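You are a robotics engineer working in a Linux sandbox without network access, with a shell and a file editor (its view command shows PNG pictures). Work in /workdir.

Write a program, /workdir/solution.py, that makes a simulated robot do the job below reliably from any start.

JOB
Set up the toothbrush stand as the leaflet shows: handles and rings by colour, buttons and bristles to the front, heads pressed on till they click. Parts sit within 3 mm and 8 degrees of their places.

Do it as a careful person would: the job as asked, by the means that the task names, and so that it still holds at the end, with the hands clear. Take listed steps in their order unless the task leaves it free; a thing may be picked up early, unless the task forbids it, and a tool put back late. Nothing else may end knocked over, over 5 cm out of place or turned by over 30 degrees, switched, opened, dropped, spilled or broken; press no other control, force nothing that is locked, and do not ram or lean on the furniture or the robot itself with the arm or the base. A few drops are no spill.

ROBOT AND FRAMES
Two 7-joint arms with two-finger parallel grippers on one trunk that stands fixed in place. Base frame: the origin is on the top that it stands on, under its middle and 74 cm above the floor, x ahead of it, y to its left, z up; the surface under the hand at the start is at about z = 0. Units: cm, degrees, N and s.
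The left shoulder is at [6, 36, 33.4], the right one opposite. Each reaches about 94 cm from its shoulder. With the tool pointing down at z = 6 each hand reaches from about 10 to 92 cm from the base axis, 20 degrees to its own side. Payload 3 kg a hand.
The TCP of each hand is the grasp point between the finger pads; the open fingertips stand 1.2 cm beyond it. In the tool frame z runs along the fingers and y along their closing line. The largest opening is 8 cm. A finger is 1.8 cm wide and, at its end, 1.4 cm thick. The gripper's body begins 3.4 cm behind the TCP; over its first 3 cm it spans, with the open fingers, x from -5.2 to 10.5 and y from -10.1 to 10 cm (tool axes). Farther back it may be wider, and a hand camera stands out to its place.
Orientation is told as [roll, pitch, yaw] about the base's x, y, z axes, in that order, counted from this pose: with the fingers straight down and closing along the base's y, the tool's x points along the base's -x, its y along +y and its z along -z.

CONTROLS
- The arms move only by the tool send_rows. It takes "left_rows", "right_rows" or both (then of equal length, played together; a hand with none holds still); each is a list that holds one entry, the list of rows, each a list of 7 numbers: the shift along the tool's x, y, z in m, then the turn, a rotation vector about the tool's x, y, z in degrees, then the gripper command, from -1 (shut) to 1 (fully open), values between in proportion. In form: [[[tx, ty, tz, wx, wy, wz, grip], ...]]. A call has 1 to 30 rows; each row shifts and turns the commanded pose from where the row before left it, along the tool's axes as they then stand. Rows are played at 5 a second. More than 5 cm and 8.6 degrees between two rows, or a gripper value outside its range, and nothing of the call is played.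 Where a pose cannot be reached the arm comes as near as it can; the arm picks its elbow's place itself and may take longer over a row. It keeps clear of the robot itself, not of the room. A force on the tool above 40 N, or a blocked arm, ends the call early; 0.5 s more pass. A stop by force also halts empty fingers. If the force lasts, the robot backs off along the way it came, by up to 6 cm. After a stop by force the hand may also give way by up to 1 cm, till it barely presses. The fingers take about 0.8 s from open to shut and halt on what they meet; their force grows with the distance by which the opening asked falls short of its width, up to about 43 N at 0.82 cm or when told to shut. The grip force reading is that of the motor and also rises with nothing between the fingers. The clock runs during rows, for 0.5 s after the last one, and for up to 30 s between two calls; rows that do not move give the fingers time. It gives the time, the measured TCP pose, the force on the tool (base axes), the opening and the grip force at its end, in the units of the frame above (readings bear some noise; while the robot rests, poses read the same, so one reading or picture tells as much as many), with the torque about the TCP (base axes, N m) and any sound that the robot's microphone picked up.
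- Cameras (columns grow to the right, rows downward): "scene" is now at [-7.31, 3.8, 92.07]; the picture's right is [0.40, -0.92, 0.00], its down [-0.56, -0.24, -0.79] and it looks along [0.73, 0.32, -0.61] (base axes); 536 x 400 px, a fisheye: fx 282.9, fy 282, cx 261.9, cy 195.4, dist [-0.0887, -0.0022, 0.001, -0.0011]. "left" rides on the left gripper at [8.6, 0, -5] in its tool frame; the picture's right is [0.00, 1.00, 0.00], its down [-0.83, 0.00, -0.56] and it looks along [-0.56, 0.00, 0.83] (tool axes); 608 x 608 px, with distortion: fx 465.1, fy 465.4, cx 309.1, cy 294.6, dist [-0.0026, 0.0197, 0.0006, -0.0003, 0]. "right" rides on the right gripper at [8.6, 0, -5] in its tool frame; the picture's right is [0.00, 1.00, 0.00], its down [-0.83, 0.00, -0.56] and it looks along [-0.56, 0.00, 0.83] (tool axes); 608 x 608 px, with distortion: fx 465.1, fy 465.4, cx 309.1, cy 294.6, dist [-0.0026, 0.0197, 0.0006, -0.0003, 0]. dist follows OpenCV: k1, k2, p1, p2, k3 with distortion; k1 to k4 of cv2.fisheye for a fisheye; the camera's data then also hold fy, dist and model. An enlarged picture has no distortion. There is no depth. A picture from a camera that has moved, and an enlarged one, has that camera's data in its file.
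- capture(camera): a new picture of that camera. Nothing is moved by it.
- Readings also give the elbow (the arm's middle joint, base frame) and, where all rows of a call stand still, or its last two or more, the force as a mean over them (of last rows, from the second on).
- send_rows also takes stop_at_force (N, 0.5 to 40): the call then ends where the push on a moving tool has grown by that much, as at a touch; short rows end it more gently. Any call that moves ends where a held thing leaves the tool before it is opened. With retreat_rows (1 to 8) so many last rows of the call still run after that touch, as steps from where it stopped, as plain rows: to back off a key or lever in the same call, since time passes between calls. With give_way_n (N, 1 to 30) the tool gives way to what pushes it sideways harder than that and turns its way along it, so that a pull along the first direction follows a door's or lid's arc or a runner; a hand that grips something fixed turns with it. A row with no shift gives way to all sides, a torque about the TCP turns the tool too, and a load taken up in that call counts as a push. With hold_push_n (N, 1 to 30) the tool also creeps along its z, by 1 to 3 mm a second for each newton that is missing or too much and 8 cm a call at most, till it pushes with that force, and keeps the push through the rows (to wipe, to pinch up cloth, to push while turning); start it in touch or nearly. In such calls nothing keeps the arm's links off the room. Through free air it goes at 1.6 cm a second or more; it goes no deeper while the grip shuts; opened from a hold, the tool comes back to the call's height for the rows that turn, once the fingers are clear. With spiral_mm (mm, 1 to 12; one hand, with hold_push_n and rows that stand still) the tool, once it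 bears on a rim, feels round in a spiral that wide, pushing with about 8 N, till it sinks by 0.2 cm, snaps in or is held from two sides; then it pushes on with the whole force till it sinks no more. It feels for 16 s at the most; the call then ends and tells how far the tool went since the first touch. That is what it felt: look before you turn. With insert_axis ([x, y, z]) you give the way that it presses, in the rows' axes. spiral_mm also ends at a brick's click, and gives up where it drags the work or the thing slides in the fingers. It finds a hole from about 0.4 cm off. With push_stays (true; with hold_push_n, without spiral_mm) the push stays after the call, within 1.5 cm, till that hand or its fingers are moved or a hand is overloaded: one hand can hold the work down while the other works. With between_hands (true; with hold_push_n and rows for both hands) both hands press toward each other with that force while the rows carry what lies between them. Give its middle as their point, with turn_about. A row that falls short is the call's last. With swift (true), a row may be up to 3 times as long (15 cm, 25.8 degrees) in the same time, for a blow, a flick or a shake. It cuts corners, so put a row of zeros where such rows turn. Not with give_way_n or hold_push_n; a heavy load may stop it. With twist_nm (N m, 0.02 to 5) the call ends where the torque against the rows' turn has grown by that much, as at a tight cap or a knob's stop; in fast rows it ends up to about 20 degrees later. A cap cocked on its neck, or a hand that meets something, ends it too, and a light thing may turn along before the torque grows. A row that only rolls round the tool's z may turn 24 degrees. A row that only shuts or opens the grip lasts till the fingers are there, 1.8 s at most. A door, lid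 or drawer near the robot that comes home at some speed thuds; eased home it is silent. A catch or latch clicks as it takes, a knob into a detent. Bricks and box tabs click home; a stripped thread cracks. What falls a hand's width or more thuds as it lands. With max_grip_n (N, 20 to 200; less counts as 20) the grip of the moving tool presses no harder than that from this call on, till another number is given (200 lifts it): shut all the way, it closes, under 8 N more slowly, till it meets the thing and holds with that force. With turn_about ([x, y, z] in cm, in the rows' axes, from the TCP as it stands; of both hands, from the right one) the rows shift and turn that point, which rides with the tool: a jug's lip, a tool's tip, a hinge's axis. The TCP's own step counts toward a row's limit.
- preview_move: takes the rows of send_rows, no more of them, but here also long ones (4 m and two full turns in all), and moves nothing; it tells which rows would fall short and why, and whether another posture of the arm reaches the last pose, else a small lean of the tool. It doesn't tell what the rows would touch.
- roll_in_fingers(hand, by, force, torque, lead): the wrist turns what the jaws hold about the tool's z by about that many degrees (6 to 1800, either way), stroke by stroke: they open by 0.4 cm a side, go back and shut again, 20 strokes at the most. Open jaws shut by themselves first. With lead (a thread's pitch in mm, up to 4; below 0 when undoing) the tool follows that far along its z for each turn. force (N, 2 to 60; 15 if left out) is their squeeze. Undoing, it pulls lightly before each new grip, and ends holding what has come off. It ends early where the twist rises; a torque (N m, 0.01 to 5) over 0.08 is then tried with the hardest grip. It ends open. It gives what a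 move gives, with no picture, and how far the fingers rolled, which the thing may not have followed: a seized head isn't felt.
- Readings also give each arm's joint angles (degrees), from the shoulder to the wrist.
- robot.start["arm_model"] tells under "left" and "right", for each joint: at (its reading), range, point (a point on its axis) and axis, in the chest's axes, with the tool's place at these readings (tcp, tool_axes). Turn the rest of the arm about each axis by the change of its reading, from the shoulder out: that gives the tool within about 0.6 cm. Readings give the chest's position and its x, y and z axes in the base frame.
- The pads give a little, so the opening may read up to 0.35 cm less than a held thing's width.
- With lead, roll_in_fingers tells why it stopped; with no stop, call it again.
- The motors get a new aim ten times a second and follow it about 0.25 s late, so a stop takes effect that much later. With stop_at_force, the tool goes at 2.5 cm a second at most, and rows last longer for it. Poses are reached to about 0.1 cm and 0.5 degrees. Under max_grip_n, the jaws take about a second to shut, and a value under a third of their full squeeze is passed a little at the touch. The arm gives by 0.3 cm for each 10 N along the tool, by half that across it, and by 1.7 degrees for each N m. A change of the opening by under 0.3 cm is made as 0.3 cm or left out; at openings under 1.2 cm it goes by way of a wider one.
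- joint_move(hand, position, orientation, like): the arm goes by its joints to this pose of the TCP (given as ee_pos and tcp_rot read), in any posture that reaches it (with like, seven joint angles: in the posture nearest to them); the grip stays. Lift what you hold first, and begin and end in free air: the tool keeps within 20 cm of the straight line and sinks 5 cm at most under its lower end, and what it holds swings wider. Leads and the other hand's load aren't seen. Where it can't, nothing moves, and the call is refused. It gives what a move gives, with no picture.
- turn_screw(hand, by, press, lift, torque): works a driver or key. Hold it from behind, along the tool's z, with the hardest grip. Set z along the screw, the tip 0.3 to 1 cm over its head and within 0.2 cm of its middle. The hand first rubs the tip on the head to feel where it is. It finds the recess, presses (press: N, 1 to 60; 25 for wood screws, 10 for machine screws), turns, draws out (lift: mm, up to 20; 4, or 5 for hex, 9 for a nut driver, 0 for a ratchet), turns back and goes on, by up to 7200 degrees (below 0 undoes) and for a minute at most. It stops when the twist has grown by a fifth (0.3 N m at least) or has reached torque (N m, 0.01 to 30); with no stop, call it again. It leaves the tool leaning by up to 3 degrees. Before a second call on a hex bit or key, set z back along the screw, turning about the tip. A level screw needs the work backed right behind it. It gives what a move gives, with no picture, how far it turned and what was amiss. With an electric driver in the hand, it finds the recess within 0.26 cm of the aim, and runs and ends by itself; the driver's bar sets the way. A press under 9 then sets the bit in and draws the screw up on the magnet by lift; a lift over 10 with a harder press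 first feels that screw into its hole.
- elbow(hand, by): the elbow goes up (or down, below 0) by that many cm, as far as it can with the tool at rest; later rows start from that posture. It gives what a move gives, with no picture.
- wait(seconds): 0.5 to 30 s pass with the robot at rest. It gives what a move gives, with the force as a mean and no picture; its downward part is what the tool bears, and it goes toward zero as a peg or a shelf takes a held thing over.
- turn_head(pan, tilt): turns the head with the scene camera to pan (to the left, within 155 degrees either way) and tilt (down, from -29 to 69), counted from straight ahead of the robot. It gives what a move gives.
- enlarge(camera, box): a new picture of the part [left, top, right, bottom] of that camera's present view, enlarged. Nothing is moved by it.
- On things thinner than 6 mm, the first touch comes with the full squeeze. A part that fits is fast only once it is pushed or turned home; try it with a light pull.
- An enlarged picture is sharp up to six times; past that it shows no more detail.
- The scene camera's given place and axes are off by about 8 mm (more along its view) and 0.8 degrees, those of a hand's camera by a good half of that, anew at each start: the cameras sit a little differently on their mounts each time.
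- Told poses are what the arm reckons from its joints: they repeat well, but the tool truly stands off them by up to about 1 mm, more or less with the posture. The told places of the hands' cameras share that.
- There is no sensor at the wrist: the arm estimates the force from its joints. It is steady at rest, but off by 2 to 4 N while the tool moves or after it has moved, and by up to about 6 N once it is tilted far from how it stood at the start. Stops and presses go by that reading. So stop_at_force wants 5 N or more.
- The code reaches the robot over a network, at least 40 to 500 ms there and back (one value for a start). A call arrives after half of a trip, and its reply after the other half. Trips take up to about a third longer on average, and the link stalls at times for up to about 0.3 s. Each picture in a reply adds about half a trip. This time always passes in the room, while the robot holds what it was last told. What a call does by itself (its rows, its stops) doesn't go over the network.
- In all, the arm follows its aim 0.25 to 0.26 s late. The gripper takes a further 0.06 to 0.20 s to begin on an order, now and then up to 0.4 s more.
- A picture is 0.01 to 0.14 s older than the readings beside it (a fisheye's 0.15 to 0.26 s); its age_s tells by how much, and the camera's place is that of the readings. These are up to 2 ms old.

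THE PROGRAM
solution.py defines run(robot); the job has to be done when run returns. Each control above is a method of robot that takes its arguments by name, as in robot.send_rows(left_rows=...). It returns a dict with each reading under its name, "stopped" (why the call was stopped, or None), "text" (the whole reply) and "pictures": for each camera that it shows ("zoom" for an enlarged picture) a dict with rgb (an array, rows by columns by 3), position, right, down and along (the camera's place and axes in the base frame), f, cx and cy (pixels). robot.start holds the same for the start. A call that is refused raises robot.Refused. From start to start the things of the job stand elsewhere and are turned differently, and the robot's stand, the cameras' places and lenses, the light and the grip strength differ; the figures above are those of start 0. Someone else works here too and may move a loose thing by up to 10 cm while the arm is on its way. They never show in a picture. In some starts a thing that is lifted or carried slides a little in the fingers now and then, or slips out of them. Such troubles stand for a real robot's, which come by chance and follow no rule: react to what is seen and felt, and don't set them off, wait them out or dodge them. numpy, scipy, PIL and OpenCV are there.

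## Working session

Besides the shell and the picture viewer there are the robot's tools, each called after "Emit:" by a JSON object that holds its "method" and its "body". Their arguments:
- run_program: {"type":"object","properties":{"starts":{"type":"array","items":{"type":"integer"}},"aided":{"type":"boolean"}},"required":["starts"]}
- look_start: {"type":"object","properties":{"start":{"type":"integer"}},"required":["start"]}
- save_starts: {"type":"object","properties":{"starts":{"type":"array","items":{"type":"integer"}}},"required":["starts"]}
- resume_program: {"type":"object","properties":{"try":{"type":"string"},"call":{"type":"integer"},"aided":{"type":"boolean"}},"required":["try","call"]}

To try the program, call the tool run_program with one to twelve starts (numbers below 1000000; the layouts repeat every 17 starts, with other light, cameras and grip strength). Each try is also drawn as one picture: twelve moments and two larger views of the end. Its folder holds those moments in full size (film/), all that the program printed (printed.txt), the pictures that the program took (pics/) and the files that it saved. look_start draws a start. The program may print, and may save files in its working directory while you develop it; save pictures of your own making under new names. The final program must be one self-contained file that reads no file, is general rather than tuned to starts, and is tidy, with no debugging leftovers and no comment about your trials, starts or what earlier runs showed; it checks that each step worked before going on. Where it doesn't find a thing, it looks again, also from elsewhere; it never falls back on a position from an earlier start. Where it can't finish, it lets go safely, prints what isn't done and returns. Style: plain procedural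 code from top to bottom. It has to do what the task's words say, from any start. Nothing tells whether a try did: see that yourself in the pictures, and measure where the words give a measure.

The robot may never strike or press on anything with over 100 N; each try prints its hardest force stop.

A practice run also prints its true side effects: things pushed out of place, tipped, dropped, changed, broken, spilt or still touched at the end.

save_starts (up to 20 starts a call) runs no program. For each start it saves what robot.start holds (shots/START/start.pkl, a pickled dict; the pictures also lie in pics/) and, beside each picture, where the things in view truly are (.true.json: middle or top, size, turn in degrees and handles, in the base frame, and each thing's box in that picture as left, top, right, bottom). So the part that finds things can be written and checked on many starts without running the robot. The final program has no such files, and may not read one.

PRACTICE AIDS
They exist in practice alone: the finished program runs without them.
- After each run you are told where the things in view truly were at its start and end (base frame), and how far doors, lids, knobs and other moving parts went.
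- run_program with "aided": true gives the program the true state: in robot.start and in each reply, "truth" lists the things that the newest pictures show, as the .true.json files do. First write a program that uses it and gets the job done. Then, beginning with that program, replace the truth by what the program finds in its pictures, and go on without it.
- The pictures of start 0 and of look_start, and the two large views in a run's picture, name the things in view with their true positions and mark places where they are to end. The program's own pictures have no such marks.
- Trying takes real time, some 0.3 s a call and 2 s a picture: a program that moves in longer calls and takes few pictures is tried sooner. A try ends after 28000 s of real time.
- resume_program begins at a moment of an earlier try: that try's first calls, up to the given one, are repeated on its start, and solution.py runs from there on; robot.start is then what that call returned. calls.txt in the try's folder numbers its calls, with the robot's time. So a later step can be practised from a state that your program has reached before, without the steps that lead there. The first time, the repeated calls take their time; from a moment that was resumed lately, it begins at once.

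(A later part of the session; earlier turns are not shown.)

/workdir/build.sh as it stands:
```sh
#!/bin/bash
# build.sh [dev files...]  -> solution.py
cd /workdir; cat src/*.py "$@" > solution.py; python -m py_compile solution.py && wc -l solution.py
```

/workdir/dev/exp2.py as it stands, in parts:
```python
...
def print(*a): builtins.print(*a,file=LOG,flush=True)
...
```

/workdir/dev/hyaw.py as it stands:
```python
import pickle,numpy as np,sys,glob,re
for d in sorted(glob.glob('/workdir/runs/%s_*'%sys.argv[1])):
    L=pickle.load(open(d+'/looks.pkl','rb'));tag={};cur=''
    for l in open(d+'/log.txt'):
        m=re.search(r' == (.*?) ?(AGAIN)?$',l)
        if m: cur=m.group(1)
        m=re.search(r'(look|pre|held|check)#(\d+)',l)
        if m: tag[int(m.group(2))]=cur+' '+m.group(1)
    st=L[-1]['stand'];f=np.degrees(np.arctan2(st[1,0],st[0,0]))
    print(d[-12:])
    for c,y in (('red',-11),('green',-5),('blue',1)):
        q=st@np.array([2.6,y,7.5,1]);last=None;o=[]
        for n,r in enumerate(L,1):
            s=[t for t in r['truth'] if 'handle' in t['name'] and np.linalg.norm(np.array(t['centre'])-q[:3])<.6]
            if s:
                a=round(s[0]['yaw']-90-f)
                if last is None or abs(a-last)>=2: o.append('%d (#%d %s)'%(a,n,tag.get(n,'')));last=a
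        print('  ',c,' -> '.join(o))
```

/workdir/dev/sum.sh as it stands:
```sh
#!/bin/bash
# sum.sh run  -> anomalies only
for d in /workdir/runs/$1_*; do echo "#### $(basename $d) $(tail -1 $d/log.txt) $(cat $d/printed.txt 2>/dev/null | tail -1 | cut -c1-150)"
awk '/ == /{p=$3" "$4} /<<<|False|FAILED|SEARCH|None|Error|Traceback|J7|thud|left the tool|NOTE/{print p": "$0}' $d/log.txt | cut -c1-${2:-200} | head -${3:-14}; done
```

```bash
cd /workdir; python dev/heads.py 025; python dev/hyaw.py 025; dev/sum.sh 025 170 8
```

```text
025_start340 
  red head: FAKE 0.0/-9.7 held[H0] {0.58 F-0.7 STOP} {P-0.56 F24.9 snap} m9 check[H0] 
  red head: look[H0] m9 {-0.01 F1.5} pre[H0] m5 check[H-5] 
  green head: held[H-3 b-1 z23.3] {1.12 F-0.5 STOP} {P-1.13 F26.9 snap} m0 check[H-3 b-1 z19.0] 
  blue head: held[H0] {0.6 F-0.8 STOP} {P-0.58 F27.2 snap} m-1 check[H0]
025_start341 
  red head: FAKE 0.5/3.6 held[H0] held[H0] {1.2 F-1.5 STOP} {P-0.54 F26.9 snap} m-3 check[H0] 
  green head: held[H1 b0 z23.4] {0.52 F-1.1 STOP} {P-0.62 F27.7 snap} m-0 check[H1 b0 z19.0] 
  blue head: FAKE 0.0/-5.3 held[H1] {1.25 F-0.9 STOP} {P-1.2 F26.8 snap} m6 check[H1]
025_start342 
  red head: held[H3 b-1 z23.4] {0.61 F0.2 STOP} {P-0.56 F26.8 snap} m-0 check[H2 b-1 z19.0] 
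  green head: FAKE 0.9/8.7 held[H0] held[H0] {1.46 F-0.2 STOP} {P-0.6 F25.5 snap} m-9 check[H0] 
  green head: look[H0] m-8 {-0.03 F0.9} pre[H0] m-5 check[H4] 
  blue head: tilt25 FAKE 0.8/-3.6 held[H1] held[H1] {1.32 F-0.4 STOP} {P-0.54 F26.3 snap} m4 check[H1]
025_start343 
  red head: FAKE 0.9/6.9 held[H1 b-8 z22.2] held[H1 b-8 z23.4] {1.74 F-2.2 STOP} {P-0.64 F26.3 snap} m-9 check[H1 b-8 z19.0] 
  red head: look[H1 b-8 z19.0] m-8 {0.04 F2.1} pre[H1 b-8 z19.0] m-5 check[H4 b-5 z19.0] 
  green head: tilt15 FAKE 0.0/8.7 held[H1] {1.2 F-1.4 STOP} {P-1.15 F27.0 snap} m-8 check[H1] 
  green head: look[H1] m-8 {-0.01 F-0.2} pre[H1] m-4 check[H5] 
  blue head: FAKE 0.6/7.6 held[H0] held[H0] {1.15 F-1.7 STOP} {P-0.59 F27.5 snap} m-9 check[H0] 
  blue head: look[H0] m-9 {-0.01 F-0.7} pre[H0] m-5 check[H4]
025_start347 
  red head: FAKE 0.0/-9.2 held[H0] {0.58 F-0.7 STOP} {P-0.56 F27.0 snap} m9 check[H0] 
  red head: look[H0] m9 {0.02 F1.2} pre[H0] m5 check[H-4] 
  green head: tilt15 FAKE 0.8/-8.2 held[H0] held[H0] {1.4 F-0.7 STOP} {P-0.61 F27.6 snap} m8 check[H0] 
  green head: look[H0] m8 {-0.02 F1.4} pre[H0] m5 check[H-4] 
  blue head: held[H1 b0 z23.3] {0.92 F-0.8 STOP} {P-0.86 F27.1 snap} m1 check[H1 b0 z19.0]
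025_start355 
  red head: FAKE 0.0/-9.1 
  red head: held[H0 b0 z23.2] {0.61 F0.9 STOP} {P-0.52 F25.3 snap} m-1 check[H-1 b0 z19.0] 
  green head: FAKE 0.7/7.9 held[H-1] held[H-1] {1.37 F1.2 STOP} {P-0.61 F27.3 snap} m-9 check[H-1] 
  green head: look[H-1] m-9 {0.06 F1.1} pre[H-1] m-4 check[H4] 
  blue head: tilt35 held[H0] {0.56 F2.3 STOP} {P-0.6 F27.0 snap} m1 check[H0]
025_start340
   red -10 (#49 red handle check) -> 0 (#53 red handle check) -> -5 (#81 red head check)
   green -3 (#58 green handle check)
   blue 0 (#62 blue handle check)
025_start341
   red 7 (#47 red handle check) -> 0 (#51 red handle check)
   green 1 (#55 green handle check)
   blue 1 (#59 blue handle check)
025_start342
   red 4 (#50 red handle check) -> 2 (#74 red head check)
   green 0 (#54 green handle check) -> 4 (#82 green head check)
   blue 1 (#58 blue handle check)
025_start343
   red 1 (#51 red handle check) -> 4 (#83 red head check)
   green 1 (#55 green handle check) -> 5 (#91 green head check)
   blue -6 (#59 blue handle check) -> 0 (#63 blue handle check) -> 4 (#99 blue head check)
025_start347
   red -18 (#51 red handle check) -> 0 (#55 red handle check) -> -4 (#88 red head check)
   green 8 (#59 green handle check) -> 0 (#63 ) -> -4 (#97 green head check)
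   blue 1 (#68 )
025_start355
   red 0 (#55 red handle check)
   green -5 (#59 green handle check) -> -1 (#63 green handle check) -> 4 (#97 green head check)
   blue 6 (#68 ) -> 0 (#73 blue handle check)
#### 025_start340  771.6 end The stand is set up.
red handle:  338.6   check#49 False [-0.03, -0.01, 0.0] yaw -10.0 lean 0.1 0.69 | T [0.1, 0.0, 0.0] y80.0 l0
red head:  539.8   check#78 False [0.1, 0.01, 0.0] yaw 8.8 lean 0.2 0.49
red cover:  661.1   held#92 [0.01, 0.05, -0.05] [-0.2, 0.2, -0.0] 0.37 w 2.76  | T [0.1, 0.1, -1.3] y45.0 l1 <<<
#### 025_start341 1001.8 end The stand is set up.
red handle:  449.5   check#47 False [-0.01, 0.01, 0.01] yaw 6.5 lean 0.0 0.70 | T [-0.0, 0.0, 0.1] y97.0 l0
#### 025_start342  903.2 end The stand is set up.
green head:  666.6   check#79 False [0.07, 0.05, -0.02] yaw -8.7 lean 0.3 0.51
#### 025_start343  826.7 end The stand is set up.
blue handle:  409.3   check#59 False [0.01, -0.01, -0.01] yaw -5.6 lean 0.0 0.56 | T [-0.1, -0.0, 0.1] y84.0 l0
red head:  543.9   check#80 False [0.13, -0.03, -0.0] yaw -9.4 lean 0.1 0.51 | T [-0.2, -0.0, 0.1] y82.0 l0
green head:  610.0   check#88 False [0.02, -0.01, 0.03] yaw -8.2 lean 0.3 0.47
blue head:  663.3   check#96 False [0.1, 0.05, -0.02] yaw -9.1 lean 0.2 0.54
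#### 025_start347 1015.8 end The stand is set up.
red handle:  418.1   check#51 False [0.06, -0.02, 0.02] yaw -18.2 lean 0.3 0.69 | T [-0.0, -0.0, 0.1] y72.0 l0
green handle:  487.7   check#59 False [-0.02, 0.02, 0.01] yaw 7.6 lean 0.3 0.62 | T [0.0, -0.0, 0.1] y98.0 l0
red head:  702.5   check#85 False [0.05, -0.0, -0.01] yaw 9.1 lean 0.4 0.54
green head:  776.4   check#94 False [0.15, 0.0, 0.0] yaw 8.1 lean 0.4 0.48
red cover:  885.1   held#105 [0.01, 0.0, 1.47] [-0.5, 0.1, -0.0] 0.51 w 2.8  | T [-0.2, 0.0, 0.3] y60.0 l1 <<<
#### 025_start355 1027.9 end The stand is set up.
second cup:  186.1     mv l [36.47, 4.59, 20.45] err [7.9, 4.55, -6.33] F [0.8, 1.2, -0.4] w 4.58 [31, 6, 4, 144, -1, 30, -144] [] stopped in row 14 (left hand): the held
second cup:  219.2   check#25 False [0.01, 0.04, -0.06] yaw 0.0 lean 0.1 -0.00 | T [-5.4, -5.3, 0.2] y15.0 l0 <<<
second cup:  219.2   fallen? second cup 0 [46.83, 6.86, 2.95] y-0.4 l4.1 0.09 16s  | T [-1.3, 1.3, -0.9] y34.0 l71 <<<
second cup:  219.2   fallen? second cup 180 [45.65, 4.86, 12.71] y-169.7 l167.8 0.10 15s  | T [-0.7, 2.4, -2.3] y34.0 l71 <<<
second cup:  219.2   fallen? second cup 25 [45.1, 4.38, 4.5] y-36.4 l29.5 0.16 20s  | T [2.0, 3.0, -1.9] y34.0 l71 <<<
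second cup:  219.2   SEARCH second cup [45.87, 11.96, 4.83] y101.9 l70.6 107s
green handle:  517.4   check#59 False [0.01, -0.03, 0.03] yaw -4.2 lean 0.1 0.61 | T [-0.1, 0.0, -0.0] y40.0 l0
blue handle:  601.7   check#69 False [0.0, 0.03, 0.01] yaw 6.3 lean 0.1 0.34 | T [-0.1, 0.0, -0.0] y51.0 l0
```

```bash
cd /workdir && cp -r src src_025 && ./build.sh && awk 'length>120' solution.py | wc -l; python -m pyflakes solution.py 2>&1 | head; python - <<'EOF'
import ast,re
s=open('/workdir/solution.py').read();t=ast.parse(s)
names=[n.name for n in t.body if isinstance(n,ast.FunctionDef)]+[x.id for n in t.body if isinstance(n,ast.Assign) for x in n.targets if isinstance(x,ast.Name)]
print('unused:',[n for n in names if len(re.findall(r'\b%s\b'%n,s))<2])
print('dups:',[n for n in set(names) if names.count(n)>1])
for f in ast.walk(t):
    if isinstance(f,ast.FunctionDef):
        st={n.id for n in ast.walk(f) if isinstance(n,ast.Name) and isinstance(n.ctx,ast.Store)}|{a.arg for a in f.args.args}
        ld={n.id for n in ast.walk(f) if isinstance(n,ast.Name) and isinstance(n.ctx,ast.Load)}
        if st-ld-{'_'}: print(f.name,st-ld-{'_'})
EOF
grep -n "open(\|truth\|print(\|pickle\|import" solution.py; grep -n "#" solution.py | grep -v "# ---"; sed -n '/^def spot_the_stand/,/^def overview/p' solution.py | head -50
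```

```text
1893 solution.py
0
python3.13: No module named pyflakes
unused: ['run']
dups: []
7:from itertools import islice, takewhile
9:import cv2
10:import numpy as np
11:from scipy.optimize import least_squares
12:from scipy.spatial.transform import Rotation
1887:        print('The stand could not be found and measured.')
1891:    print('Not done: ' + ', '.join(undone) if undone else 'The stand is set up.')
163:# The button of a handle and the stripe under it.
204:# Middle on the plate, height of the rim, inner and outer radius (for the floss: half sizes).
273:# A head as it looks from nearby, where the tips of its nine tufts show.
278:# Hue, its tolerance, and the least saturation, in a picture where the plate has PLATE_TINT.
285:# Height and radius of the rings and pegs that hold parts on the tray.
289:# For each kind: heights at which it is gripped (the best first), others that do for moving it aside, its width,
290:# how far it slides into or onto its place, and the height of that place on the handle that carries it.
303:# The leaflet's steps: the part's kind and the socket that it goes into or above.
754:ARM_GIVE = 0.035  # cm for each N along the tool
1606:# Shifts along the tool's x and y with which a part is tried in its place, one after the other.
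def spot_the_stand(job):
    """The stand's rough pose from the head's camera, which looks over the table till it has it."""
    height, width = job['robot'].start['pictures']['scene']['rgb'].shape[:2]
    box = [width // 2 - 90, height // 2 - 68, width // 2 + 90, height // 2 + 68]
    for x, y in grid((45, 68, 25), (0, 25, -25)):
        job['robot'].turn_head(pan=heading((x, y)), tilt=min(heading((np.hypot(x, y) + 8, 87)), 68))
        view = make_view(job['robot'].enlarge(camera='scene', box=box)['pictures']['zoom'])
        pose, rating = find_stand(view, np.array([x, y, TRAY_HEIGHT + PLATE_HEIGHT]), 22)
        if rating > 0.5:
            return frame((*pose[:2, 3], TRAY_HEIGHT + PLATE_HEIGHT), UP * heading(pose[:3, 0]))
    return None


def calibrate_hand(job, hand):
    """Looks at the stand from all round, to learn its pose and how the hand's camera truly sits."""
    views, poses = [], []
    for wrist, tilt, height in ((55, 0, 24), (0, -20, 24), (-55, 0, 28), (-110, 22, 24), (-160, 0, 23),
                                (-80, -15, 26), (-20, 15, 27), (-135, 0, 28)):
        middle = job['stand'][:3, 3]
        view = look_at(job, hand, middle, side_at(hand, middle, wrist), tilt, height)
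        pose, rating = (None, 0) if view is None else find_stand(view, middle, 3 if views else 6)
        if rating > 0.55:
            views.append(view)
            poses.append(pose)
            job['stand'] = frame(pose[:3, 3], UP * heading(pose[:3, 0]))
        if len(views) == 5:
            break
    if len(views) < 3:
        return False
    mount, stand, _ = calibrate(views, poses)
    for view in views:
        view['camera'] = view['told'] @ mount
    poses = [fit([view], SHAPES['stand'], stand, stand, (0.3, 0.3, 0.3, 0.5, 0.5, 0.5)) for view in views]
    mount, stand, miss = calibrate(views, poses)
    job['mount'][hand], job['balance'][hand] = mount, white_balance(views, stand)
    job['stand'], job['stands'][hand] = stand.copy(), stand
    return miss < 1.5


def overview(job, hand):
```

View /workdir/runs/025_start355/film.png

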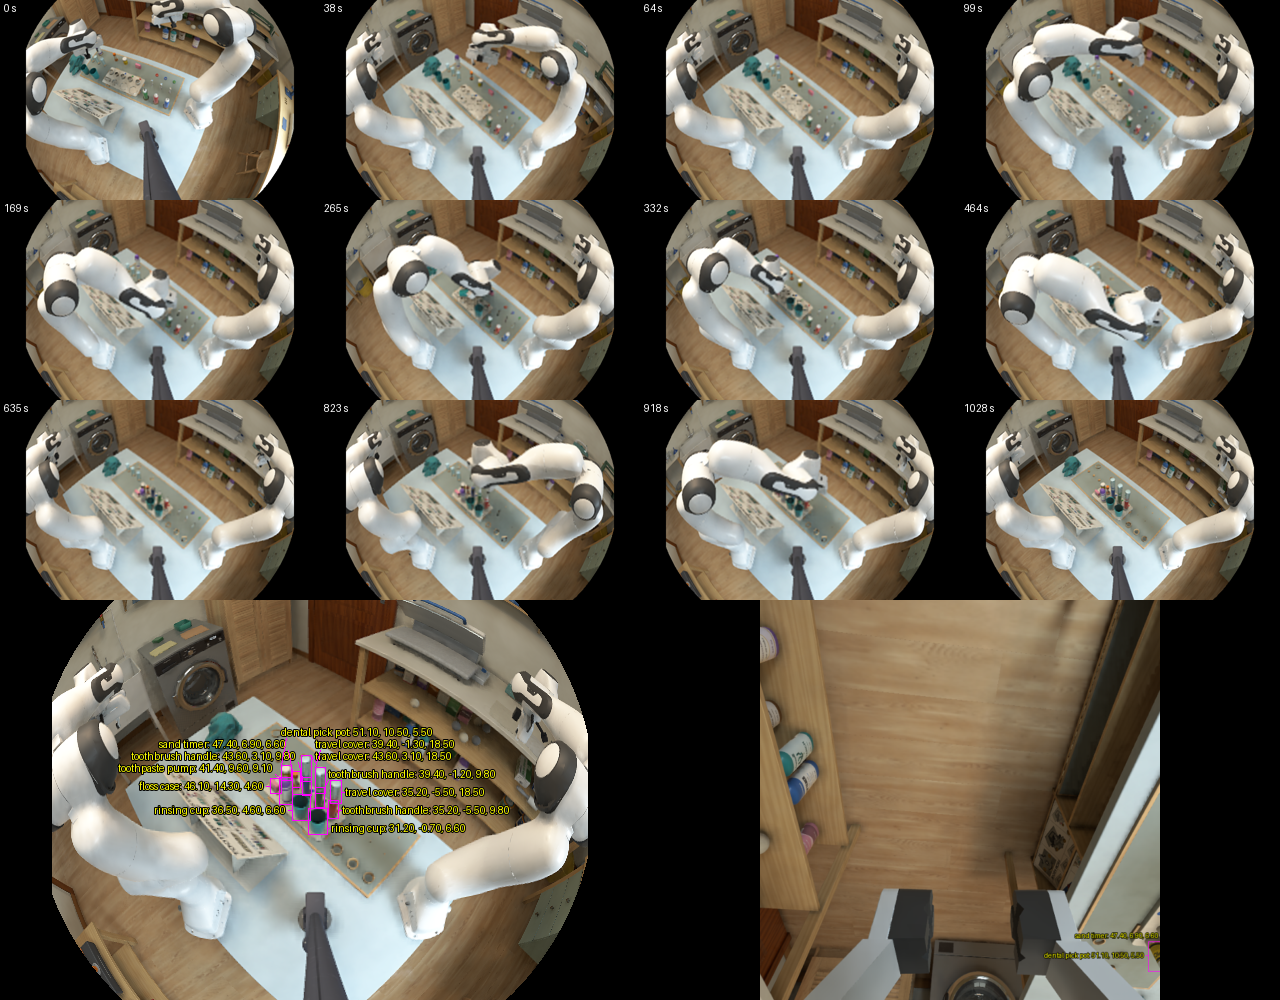

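```bash
cd /workdir && ls && wc -l solution.py && md5sum solution.py && python -c "import ast;ast.parse(open('solution.py').read());print('ok')" && ls runs | tail -8 && cat build.sh
```

```text
__pycache__
build.sh
dev
pics
runs
shots
solution.py
src
src_018b
src_020
src_022
src_025
start0
view
1893 solution.py
d269384d9724fd543420a9e2e446b571  solution.py
ok
023_start330
024_start330
025_start340
025_start341
025_start342
025_start343
025_start347
025_start355
#!/bin/bash
# build.sh [dev files...]  -> solution.py
cd /workdir; cat src/*.py "$@" > solution.py; python -m py_compile solution.py && wc -l solution.py
```

```bash
cd /workdir && sed -n 1,480p solution.py
```

```text
"""Sets up the toothbrush stand in the order of its leaflet.

Lengths are in cm and angles in degrees. A pose is a 4 x 4 matrix. The frame of
a part has its origin in the middle of its foot, z along its axis and x to its
front. The frame of the stand lies on its plate, with x to the side of the dots.
"""
from itertools import islice, takewhile

import cv2
import numpy as np
from scipy.optimize import least_squares
from scipy.spatial.transform import Rotation

UP = np.array([0.0, 0.0, 1.0])


# ------------------------------------------------------------------ poses

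def frame(origin=(0, 0, 0), turn=(0, 0, 0)):
    """The pose with this origin and this rotation vector."""
    pose = np.eye(4)
    pose[:3, :3] = cv2.Rodrigues(np.radians(np.array(turn, float)))[0]
    pose[:3, 3] = origin
    return pose


def inverse(pose):
    return np.linalg.inv(pose)


def carry(pose, points):
    return np.asarray(points, float) @ pose[:3, :3].T + pose[:3, 3]


def moved(pose, by):
    return frame(by) @ pose


def rotation_of(pose):
    return Rotation.from_matrix(pose[:3, :3]).as_rotvec(degrees=True)


def is_near(pose, other, shift, turn):
    offset = inverse(other) @ pose
    return length(offset[:3, 3]) < shift and length(rotation_of(offset)) < turn


def heading(vector):
    return np.degrees(np.arctan2(vector[1], vector[0]))


def direction(angle):
    return np.array([np.cos(np.radians(angle)), np.sin(np.radians(angle)), 0.0])


def wrap(angle, period=360.0):
    return (angle + period / 2) % period - period / 2


def lean_of(pose):
    return np.degrees(np.arccos(np.clip(pose[2, 2], -1, 1)))


def is_fallen(pose):
    return lean_of(pose) > 35


def length(vectors):
    return np.linalg.norm(vectors, axis=-1)


def unit(vectors):
    return vectors / np.maximum(length(vectors)[..., None], 1e-9)


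def grid(*axes):
    return np.stack(np.meshgrid(*axes, indexing='ij'), -1).reshape(-1, len(axes)).astype(float)


def span(half, step):
    count = int(round(half / step))
    return np.arange(-count, count + 1) * step


# ------------------------------------------------------------------ the kit

def circle(z, radius, centre=(0, 0)):
    """Points and tangents round a level circle."""
    angles = np.linspace(0, 2 * np.pi, int(np.clip(36 * radius, 14, 44)), endpoint=False)
    cos, sin = np.cos(angles), np.sin(angles)
    return np.c_[centre[0] + radius * cos, centre[1] + radius * sin, z + 0 * cos, -sin, cos, 0 * cos]


def line(start, end):
    """Points and tangents along a straight edge."""
    start, end = np.array(start, float), np.array(end, float)
    count = max(2, int(length(end - start) / 0.3))
    points = start + (np.arange(count)[:, None] + 0.5) / count * (end - start)
    return np.c_[points, np.tile(unit(end - start), (count, 1))]


def rectangle(z, half, centre=(0, 0)):
    corners = [(centre[0] + a * half[0], centre[1] + b * half[1], z)
               for a, b in ((1, 1), (-1, 1), (-1, -1), (1, -1))]
    return np.vstack([line(corners[i - 1], corners[i]) for i in range(4)])


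def placed(pose, rows):
    """Rows of a point and a direction, carried by the pose."""
    return np.c_[carry(pose, rows[:, :3]), rows[:, 3:] @ pose[:3, :3].T]


def turned(outline, circles=(), bands=(), faces=(), solid=None, pose=None):
    """A turned body: its outline of (z, radius), its round edges, its coloured bands and end faces."""
    outline = np.array(outline, float)
    sides = np.vstack([line((z0, r0, 0), (z1, r1, 0))
                       for (z0, r0), (z1, r1) in zip(outline, outline[1:]) if z1 - z0 > 0.25])
    angles = np.linspace(0, 2 * np.pi, 12, endpoint=False)
    outward = np.c_[np.cos(angles), np.sin(angles), 0 * angles]
    patches = []
    for low, high, colour in bands:
        for z in line((0, 0, low), (0, 0, high))[::3, 2]:
            patches.append((colour, np.c_[outward * np.interp(z, *outline.T) + z * UP, outward]))
    for z, radius, colour in faces:
        patches.append((colour, np.c_[outward * radius + z * UP, np.tile(UP if z else -UP, (12, 1))]))
    return dict(pose=np.eye(4) if pose is None else pose, patches=patches, outline=outline,
                solid=outline if solid is None else np.array(solid, float),
                sides=np.c_[sides[:, :2], sides[:, 4] / sides[:, 3]],
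                edges=np.vstack([np.zeros((0, 6))] + [circle(*c) for c in circles]))


def shape(height, radius, bodies=(), edges=(), patches=(), box=None):
    """The model of a thing. Edges are points with tangents, patches points with normals, discs points with radii."""
    edges, patches, discs = [np.zeros((0, 6))] + list(edges), list(patches), [np.zeros((0, 4))]
    if box is not None:
        discs.append(grid([0], np.linspace(-1, 1, 4) * (box[1] - box[0]), np.linspace(0, height, 5), [box[0] + 0.1]))
    for body in bodies:
        heights, radii = body['outline'].T
        levels = np.union1d(heights, np.arange(heights[0], heights[-1], 1.5))
        discs.append(np.c_[carry(body['pose'], levels[:, None] * UP), np.interp(levels, heights, radii)])
        edges.append(placed(body['pose'], body['edges']))
        patches += [(colour, placed(body['pose'], rows)) for colour, rows in body['patches']]
    return dict(height=height, radius=radius, bodies=list(bodies), box=box,
                edges=np.vstack(edges), discs=np.vstack(discs),
                patches=np.vstack([np.zeros((0, 6))] + [rows for _, rows in patches]),
                colours=np.array([colour for colour, rows in patches for _ in rows], str))


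def resting(model, lean, upper=0.0):
    """The model's pose on the floor under its middle, leaning toward -x with its side at the heading upper on top."""
    pose = frame(turn=(0, -lean, 0)) @ frame(-UP * model['height'] / 2, -UP * upper)
    if model['box'] is not None:
        lowest = carry(pose, (grid((-1, 1), (-1, 1), (-1, 1)) + UP) * model['box'])[:, 2]
    else:
        lowest = carry(pose, model['discs'][:, :3])[:, 2] - model['discs'][:, 3] * np.sin(np.radians(lean))
    return moved(pose, -UP * lowest.min())


def facing_front(z):
    return frame((0, 0, z), (0, 90, 0))


# The button of a handle and the stripe under it.
HANDLE_FRONT = shape(15, 1.35, edges=[placed(facing_front(8.97), circle(1.4, 0.59)),
                                      *(line((1.35, y, 3.7), (1.35, y, 7.3)) for y in (-0.22, 0.22))])


def handle_shape(colour):
    body = turned([(0, 1.35), (11.2, 1.35), (11.21, 1.15), (12.4, 1.07), (12.41, 0.49), (13.2, 0.44),
                   (13.21, 0.2), (15, 0.18)],
                  circles=[(0.07, 1.34), (11.2, 1.33), (11.2, 1.15), (12.4, 1.0), (13.2, 0.4)],
                  bands=[(1.7, 11, colour)])
    return shape(15, 1.35, [body], edges=[HANDLE_FRONT['edges']])


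def head_shape():
    stem = turned([(0, 0.72), (1.9, 0.71), (3.4, 0.5), (4.8, 0.33), (5.7, 0.33)], circles=[(0.04, 0.71)])
    disc = turned([(-0.37, 0.63), (0.2, 0.63), (0.21, 0.5), (0.9, 0.5)], circles=[(-0.37, 0.62), (0.9, 0.48)],
                  pose=facing_front(6.28))
    tufts = [placed(facing_front(6.28) @ frame(turn=UP * angle), line((0.47, 0, 0.25), (0.47, 0, 0.9)))
             for angle in np.arange(22.5, 360, 45)]
    return shape(6.9, 0.7, [stem, disc], edges=tufts)


def ring_shape(colour):
    return shape(0.8, 1.0, [turned([(0, 1.0), (0.8, 1.0)], circles=[(0, 1.0), (0.8, 1.0), (0.8, 0.58)],
                                   bands=[(0.25, 0.85, colour)], faces=[(0.8, 0.8, colour), (0, 0.8, colour)])])


def cover_shape(bands):
    return shape(10.0, 1.45, [turned([(0, 1.45), (9.5, 1.44), (10, 1.33)], [(0, 1.45), (9.52, 1.43), (10, 1.33)], bands,
                                     solid=[(9.5, 1.42), (10, 1.33)])])


def floss_shape():
    sides = [np.c_[grid([0.8 * s], (-1.4, 0, 1.4), (0.7, 1.4, 3.9)), np.tile((s, 0, 0), (9, 1))] for s in (-1, 1)]
    sides += [np.c_[grid([0], [2.1 * s], (0.8, 2.3, 3.8)), np.tile((0, s, 0), (3, 1))] for s in (-1, 1)]
    sides += [np.c_[grid([0], (-1.4, -0.5, 0.5, 1.4), [2.3 + 2.3 * s]), np.tile((0, 0, s), (4, 1))] for s in (-1, 1)]
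    return shape(4.6, 2.2, patches=[('pink', rows) for rows in sides], box=np.array([0.79, 2.1, 2.3]))


COLOURS = ('red', 'green', 'blue')

# Middle on the plate, height of the rim, inner and outer radius (for the floss: half sizes).
SOCKETS = {
    'first cup': ((-3.6, -10.5), 0.8, 2.63, 2.90),
    'second cup': ((-3.6, -3.0), 0.8, 2.63, 2.90),
    'floss': ((-3.6, 10.8), 1.4, (0.97, 2.26), (1.19, 2.49)),
    'pump': ((-3.6, 4.2), 1.6, 1.96, 2.23),
    'pot': ((2.6, 11.5), 1.4, 1.71, 1.98),
    'timer': ((2.6, 6.4), 1.6, 1.21, 1.48),
    'red': ((2.6, -11.0), 2.4, 1.505, 1.77),
    'green': ((2.6, -5.0), 2.4, 1.505, 1.77),
    'blue': ((2.6, 1.0), 2.4, 1.505, 1.77),
}
PLATE_HALF = np.array([7.0, 14.5])
PLATE_HEIGHT = 1.4
TRAY_MIDDLE = np.array([5.5, 0.0])
TRAY_HALF = np.array([15.0, 39.0])
TRAY_HEIGHT = 0.9


def rim_edges(name):
    centre, z, *sizes = SOCKETS[name]
    return np.vstack([(rectangle if name == 'floss' else circle)(z, size, centre) for size in sizes])


def post(height, radius):
    """A solid that takes the room of a socket or a holder."""
    if np.ndim(radius):
        return shape(height, radius[1], box=np.array([*radius, height / 2]))
    return shape(height, radius, [turned([(0, radius), (height, radius)], circles=[(0, radius), (height, radius)])])


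POSTS = {name: post(z, outer) for name, (_, z, _, outer) in SOCKETS.items()}

SHAPES = {
    'stand': shape(2.4, 15.0, edges=[rim_edges(name) for name in SOCKETS]),
    'cup': shape(8.5, 2.85, [turned(
        [(0, 2.45), (8.5, 2.85)], circles=[(0.08, 2.43), (8.46, 2.83), (8.48, 2.54)],
        bands=[(1, 8.4, 'teal')], faces=[(8.5, 2.0, 'teal'), (0, 1.6, 'teal')])]),
    'floss': floss_shape(),
    'pump': shape(13.6, 1.8, [turned(
        [(0, 1.82), (11.05, 1.81), (12.8, 1.57), (13.6, 1.13)],
        circles=[(0.2, 1.79), (2.1, 1.81), (2.95, 1.81), (9.5, 1.81), (10.52, 1.81), (11.03, 1.79), (13.6, 1.1)],
        bands=[(2.2, 2.9, 'purple'), (9.7, 10.4, 'purple'), (11.2, 13.4, 'purple')], faces=[(13.6, 0.6, 'purple')])]),
    'pot': shape(6.4, 1.6, [turned(
        [(0, 1.56), (5.2, 1.56), (5.21, 1.6), (6.4, 1.6)],
        circles=[(0.12, 1.54), (1.61, 1.57), (1.94, 1.57), (4.6, 1.57), (4.96, 1.57), (5.2, 1.6), (6.34, 1.59)],
        bands=[(0.4, 1.4, 'yellow'), (2.0, 3.2, 'yellow')], faces=[(0, 1.0, 'yellow')])]),
    'timer': shape(8.6, 1.05, [
        turned([(0, 1.05), (1.9, 1.05)], circles=[(0.05, 1.03), (1.88, 1.03)],
               bands=[(1.0, 1.9, 'orange')], faces=[(0, 0.6, 'orange')]),
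        turned([(1.9, 0.7), (3.2, 0.68), (4.3, 0.1), (5.4, 0.68), (6.7, 0.7)]),
        turned([(6.7, 1.01), (8.6, 1.03)], circles=[(6.7, 1.01), (8.56, 1.03)],
               bands=[(6.9, 8.5, 'orange')], faces=[(8.6, 0.6, 'orange')])]),
    'head': head_shape(),
    'cover': cover_shape([]),
    'lying cover': cover_shape([(1, 10, 'clear')]),
    **{colour + ' handle': handle_shape(colour) for colour in COLOURS},
    **{colour + ' ring': ring_shape(colour) for colour in COLOURS},
}

FITTINGS = shape(2.4, 40.0, edges=[
    SHAPES['stand']['edges'], SHAPES['stand']['edges'] * (1, 1, 0, 1, 1, 1),
    rectangle(0, PLATE_HALF), rectangle(-PLATE_HEIGHT, PLATE_HALF),
    *(rectangle(-PLATE_HEIGHT, TRAY_HALF + beyond, TRAY_MIDDLE) for beyond in (-0.8, 0)),
    rectangle(-PLATE_HEIGHT - TRAY_HEIGHT, TRAY_HALF, TRAY_MIDDLE)])

BRISTLES = dict(SHAPES['head'], bodies=SHAPES['head']['bodies'][1:],
                edges=SHAPES['head']['edges'][SHAPES['head']['edges'][:, 2] > 5])

# A head as it looks from nearby, where the tips of its nine tufts show.
NEAR_HEAD = dict(SHAPES['head'], edges=np.vstack([SHAPES['head']['edges']] + [
    placed(facing_front(6.29), circle(0.89, 0.11, centre))
    for centre in [(0, 0)] + [0.38 * direction(angle) for angle in range(0, 360, 45)]]))

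# Hue, its tolerance, and the least saturation, in a picture where the plate has PLATE_TINT.
HUES = {
    'red': (4, 12, 0.36), 'orange': (25, 9, 0.58), 'yellow': (48, 11, 0.52), 'green': (122, 28, 0.24),
    'teal': (174, 18, 0.27), 'blue': (218, 15, 0.24), 'purple': (272, 26, 0.25), 'pink': (347, 15, 0.22),
}
PLATE_TINT = np.array([1.066, 1.016, 0.918])

# Height and radius of the rings and pegs that hold parts on the tray.
HOLDERS = {'handle': (1.3, 1.85), 'pump': (1.3, 2.3), 'timer': (1.0, 1.55),
           'ring': (0.7, 0.4), 'head': (1.2, 0.2), 'cover': (0.7, 1.15)}

# For each kind: heights at which it is gripped (the best first), others that do for moving it aside, its width,
# how far it slides into or onto its place, and the height of that place on the handle that carries it.
KINDS = {
    'cup': dict(grips=(7.0, 7.6), spare=(6.6, 4.3, 1.5), width=5.65, entry=0.8),
    'floss': dict(grips=(3.5, 3.8), spare=(3.1, 2.3, 1.1), width=4.2, entry=1.4),
    'pump': dict(grips=(10.9,), spare=(10.5, 7.0, 3.0), width=3.6, entry=1.6),
    'pot': dict(grips=(5.3, 5.9), spare=(4.9, 3.2, 1.2), width=3.2, entry=1.4),
    'timer': dict(grips=(7.6, 8.1), spare=(7.2, 1.0), width=2.1, entry=1.6),
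    'handle': dict(grips=(11.85,), spare=(11.4, 8.0, 5.0, 2.0), width=2.7, entry=2.4),
    'ring': dict(grips=(1.35,), spare=(0.9, 0.4, -0.55), width=2.0, entry=2.6, seat=12.4),
    'head': dict(grips=(3.9,), spare=(3.5, 1.2), width=1.25, entry=1.8, seat=13.2),
    'cover': dict(grips=(8.4, 9.3), spare=(8.0, 5.0, 1.6), width=2.9, entry=8.9, seat=11.2),
}

# The leaflet's steps: the part's kind and the socket that it goes into or above.
STEPS = ([('cup', 'first cup'), ('cup', 'second cup')]
         + [(kind, kind) for kind in ('floss', 'pump', 'pot', 'timer')]
         + [(kind, colour) for kind in ('handle', 'ring', 'head', 'cover') for colour in COLOURS])


# ------------------------------------------------------------------ pictures

def make_view(picture, mount=None, balance=1.0, tool=None, opening=8.0):
    """A picture without distortion, with its edge directions; the fingers are masked out."""
    lens = np.array([[picture['f'], 0, picture['cx']], [0, picture.get('fy', picture['f']), picture['cy']], [0, 0, 1]])
    rgb = np.asarray(picture['rgb'], np.float32)
    size = rgb.shape[1::-1]
    if 'dist' in picture:
        maps = cv2.initUndistortRectifyMap(lens, np.array(picture['dist'], float), None, lens, size, cv2.CV_32FC1)
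        rgb = np.clip(cv2.remap(rgb, *maps, cv2.INTER_CUBIC, borderMode=cv2.BORDER_REPLICATE), 0, 255)
    told = np.eye(4)
    told[:3] = np.array([picture[key] for key in ('right', 'down', 'along', 'position')], float).T
    tone = cv2.GaussianBlur(rgb, (0, 0), 0.8) + 25
    view = dict(lens=lens, told=told, camera=told if mount is None else told @ mount, tone=tone, tints={},
                hsv=cv2.cvtColor(cv2.GaussianBlur(rgb, (0, 0), 1.2) * np.float32(balance) / 255, cv2.COLOR_RGB2HSV))
    clear = np.zeros(rgb.shape[:2], np.float32)
    clear[5:-5, 5:-5] = 1
    if tool is not None:
        for side in (-1, 1):
            corners = [(x, side * (opening / 2 + y), z) for x in (-1.0, 1.0)
                       for y, z in ((-0.08, 1.35), (1.6, 1.35), (-0.08, -0.7), (3.2, -1.8), (1.0, -3.4), (3.2, -3.4))]
            cv2.fillConvexPoly(clear, cv2.convexHull(project(view, carry(tool, corners)).astype(np.int32)), 0)
    flow, noise = edge_flow(np.log(tone), clear, 0.004)
    return dict(view, flow=flow, noise=noise, free=clear)


def edge_flow(image, clear, faintest):
    """For each pixel: its edge's direction at twice the angle, sized by how distinct it is, and whether it counts."""
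    dx, dy = (np.atleast_3d(cv2.Sobel(image, cv2.CV_32F, *order, scale=1 / 8)) for order in ((1, 0), (0, 1)))
    xx, yy, xy = (cv2.GaussianBlur(product.sum(2), (0, 0), 0.8) for product in (dx * dx, dy * dy, dx * dy))
    noise = float(np.sqrt(np.percentile(xx + yy, 35)))
    scale = clear / (xx + yy + (3 * noise) ** 2 + faintest ** 2)
    return np.dstack([(xx - yy) * scale, 2 * xy * scale, clear]), noise


def project(view, points):
    local = (points - view['camera'][:3, 3]) @ view['camera'][:3, :3]
    return pixels(view, local)


def pixels(view, local):
    lens = view['lens']
    return local[..., :2] / np.maximum(local[..., 2:], 0.5) * lens.diagonal()[:2] + lens[:2, 2]


def sample(image, places):
    """The picture's values at a 2-D array of pixel places; zero outside of it."""
    if not places.size:
        return np.zeros(places.shape[:2] + image.shape[2:], np.float32)
    return cv2.remap(image, np.clip(places, -9, 3000).astype(np.float32), None, cv2.INTER_LINEAR)


def blueness(view):
    """How much bluer each pale pixel is than what is round it; clear plastic has about 1."""
    blue = cv2.GaussianBlur(np.log((view['tone'][..., 2] - 15) / (view['tone'][..., 0] - 15)), (0, 0), 2)
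    blue = np.clip(128 + 200 * blue, 0, 255)
    reach = int(np.clip(2100 / view['camera'][2, 3], 65, 127))
    return (blue - cv2.medianBlur(blue.astype(np.uint8), 2 * reach + 1)) / 12


def tint(view, colour):
    """How well each pixel has this colour, from 0 to 1."""
    if colour not in view['tints']:
        hsv = view['hsv']
        if colour == 'clear':
            match = np.clip(1.5 * blueness(view) - 0.4, 0, 1) * (hsv[..., 1] < 0.3)
        else:
            hue, tolerance, saturation = HUES[colour]
            match = (np.clip((tolerance - abs(wrap(hsv[..., 0] - hue))) / 6 + 0.5, 0, 1)
                     * np.clip((hsv[..., 1] - saturation) / 0.12 + 0.5, 0, 1))
        view['tints'][colour] = match * view['flow'][..., 2]
    return view['tints'][colour]


def flow_for(view, model):
    """The view's edges. For a model of clear plastic, whose outline is faint, the edges of blueness are added."""
    if 'clear' not in model['colours']:
        return view['flow']
    if 'blue flow' not in view:
        view['blue flow'] = view['flow'].copy()
        view['blue flow'][..., :2] += edge_flow(np.clip(blueness(view), -0.3, 1.5), view['free'], 0.05)[0][..., :2]
        view['blue flow'][..., :2] *= 0.6
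    return view['blue flow']


# ------------------------------------------------------------------ what a model looks like

def hidden(model, pose, points, eye):
    """Which of the points the model hides from the eye."""
    result = np.zeros(len(points), bool)
    if model['box'] is not None:
        into = inverse(pose @ frame(UP * model['box'][2]))
        start, ray = carry(into, points), carry(into, eye) - carry(into, points) + 1e-9
        ends = np.stack([(side * (model['box'] - 0.15) - start) / ray for side in (-1, 1)])
        result |= np.maximum(ends.min(0).max(1), 0) < ends.max(0).min(1)
    for body in model['bodies']:
        into = inverse(pose @ body['pose'])
        start, ray = carry(into, points), carry(into, eye) - carry(into, points) + 1e-9
        heights, radii = body['solid'].T
        square = (ray[:, :2] ** 2).sum(1)
        nearest = -(start[:, :2] * ray[:, :2]).sum(1) / square
        half = np.sqrt(np.maximum(nearest ** 2 - ((start[:, :2] ** 2).sum(1) - radii.max() ** 2) / square, 0))
        ends = (np.array([[heights[0] + 0.03], [heights[-1] - 0.06]]) - start[:, 2]) / ray[:, 2]
        first = np.maximum(np.maximum(nearest - half, ends.min(0)), 0)
        last = np.minimum(np.minimum(nearest + half, ends.max(0)), 1)
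        steps = first[:, None] + (last - first)[:, None] * np.linspace(0.04, 0.96, 10)
        along = start[:, None] + steps[..., None] * ray[:, None]
        inside = length(along[..., :2]) < np.interp(along[..., 2], heights, radii) - 0.05
        result |= (last > first) & inside.any(1)
    return result


def outline(model, eye):
    """Points and tangents of the model's outline, in its own frame, as seen from the eye."""
    rows = [model['edges']]
    for body in model['bodies']:
        x, y, z = carry(inverse(body['pose']), eye)
        height, radius, slope = body['sides'].T
        cosine = (radius + slope * (z - height)) / max(np.hypot(x, y), 1e-6)
        height, radius, slope, cosine = (values[abs(cosine) < 0.95] for values in (height, radius, slope, cosine))
        for side in (-1, 1):
            angle = np.arctan2(y, x) + side * np.arccos(cosine)
            outward = np.c_[np.cos(angle), np.sin(angle), 0 * angle]
            rows.append(placed(body['pose'], np.c_[outward * radius[:, None] + UP * height[:, None],
                                                   outward * slope[:, None] + UP]))
    if model['box'] is not None:
        rounding = 0.3
        core, middle = model['box'] - rounding, UP * model['box'][2]
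        for along in np.eye(3):
            first, second = np.roll(along, 1), np.roll(along, 2)
            for a, b in ((1, 1), (-1, 1), (-1, -1), (1, -1)):
                corner = middle + core * (a * first + b * second)
                normal = unit(np.cross(along, eye - corner))
                normal *= np.sign(normal @ (a * first + b * second))
                if min(a * normal @ first, b * normal @ second) >= 0:
                    rows.append(line(*(corner + rounding * normal + end * core * along for end in (-1, 1))))
    return np.vstack(rows)


def in_sight(points, eye, solids):
    """Which of the points none of the solids (model and pose) hides from the eye."""
    seen, rays = np.ones(len(points), bool), unit(points - eye)
    for model, pose in solids:
        centres = carry(pose, model['discs'][:, :3]) - eye
        if ((centres ** 2).sum(1) - (rays @ centres.T) ** 2 < model['discs'][:, 3] ** 2 + 1).any():
            seen &= ~hidden(model, pose, points, eye)
    return seen


def visible_edges(view, model, pose, others=()):
    """The model's edge points that the view shows, and the edges' normals in the picture."""
    eye = view['camera'][:3, 3]
    rows = outline(model, carry(inverse(pose), eye))
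    points, tangents = carry(pose, rows[:, :3]), rows[:, 3:] @ pose[:3, :3].T
    seen = in_sight(points, eye, [(model, pose), *others])
    seen &= abs((unit(points - eye) * unit(tangents)).sum(1)) < 0.97
    points, tangents = points[seen], tangents[seen]
    along = unit(project(view, points + 0.01 * tangents) - project(view, points))
    return points, np.c_[-along[:, 1], along[:, 0]]


def visible_patches(view, model, pose, others=()):
    eye = view['camera'][:3, 3]
    points, normals = carry(pose, model['patches'][:, :3]), model['patches'][:, 3:] @ pose[:3, :3].T
    seen = ((unit(eye - points) * normals).sum(1) > 0.25) & in_sight(points, eye, [(model, pose), *others])
    return points[seen], model['colours'][seen]


# ------------------------------------------------------------------ finding models in pictures

def changes_of(deltas, pivot):
    """Rigid motions from rows of a shift and a rotation vector, both in the pivot's frame."""
```

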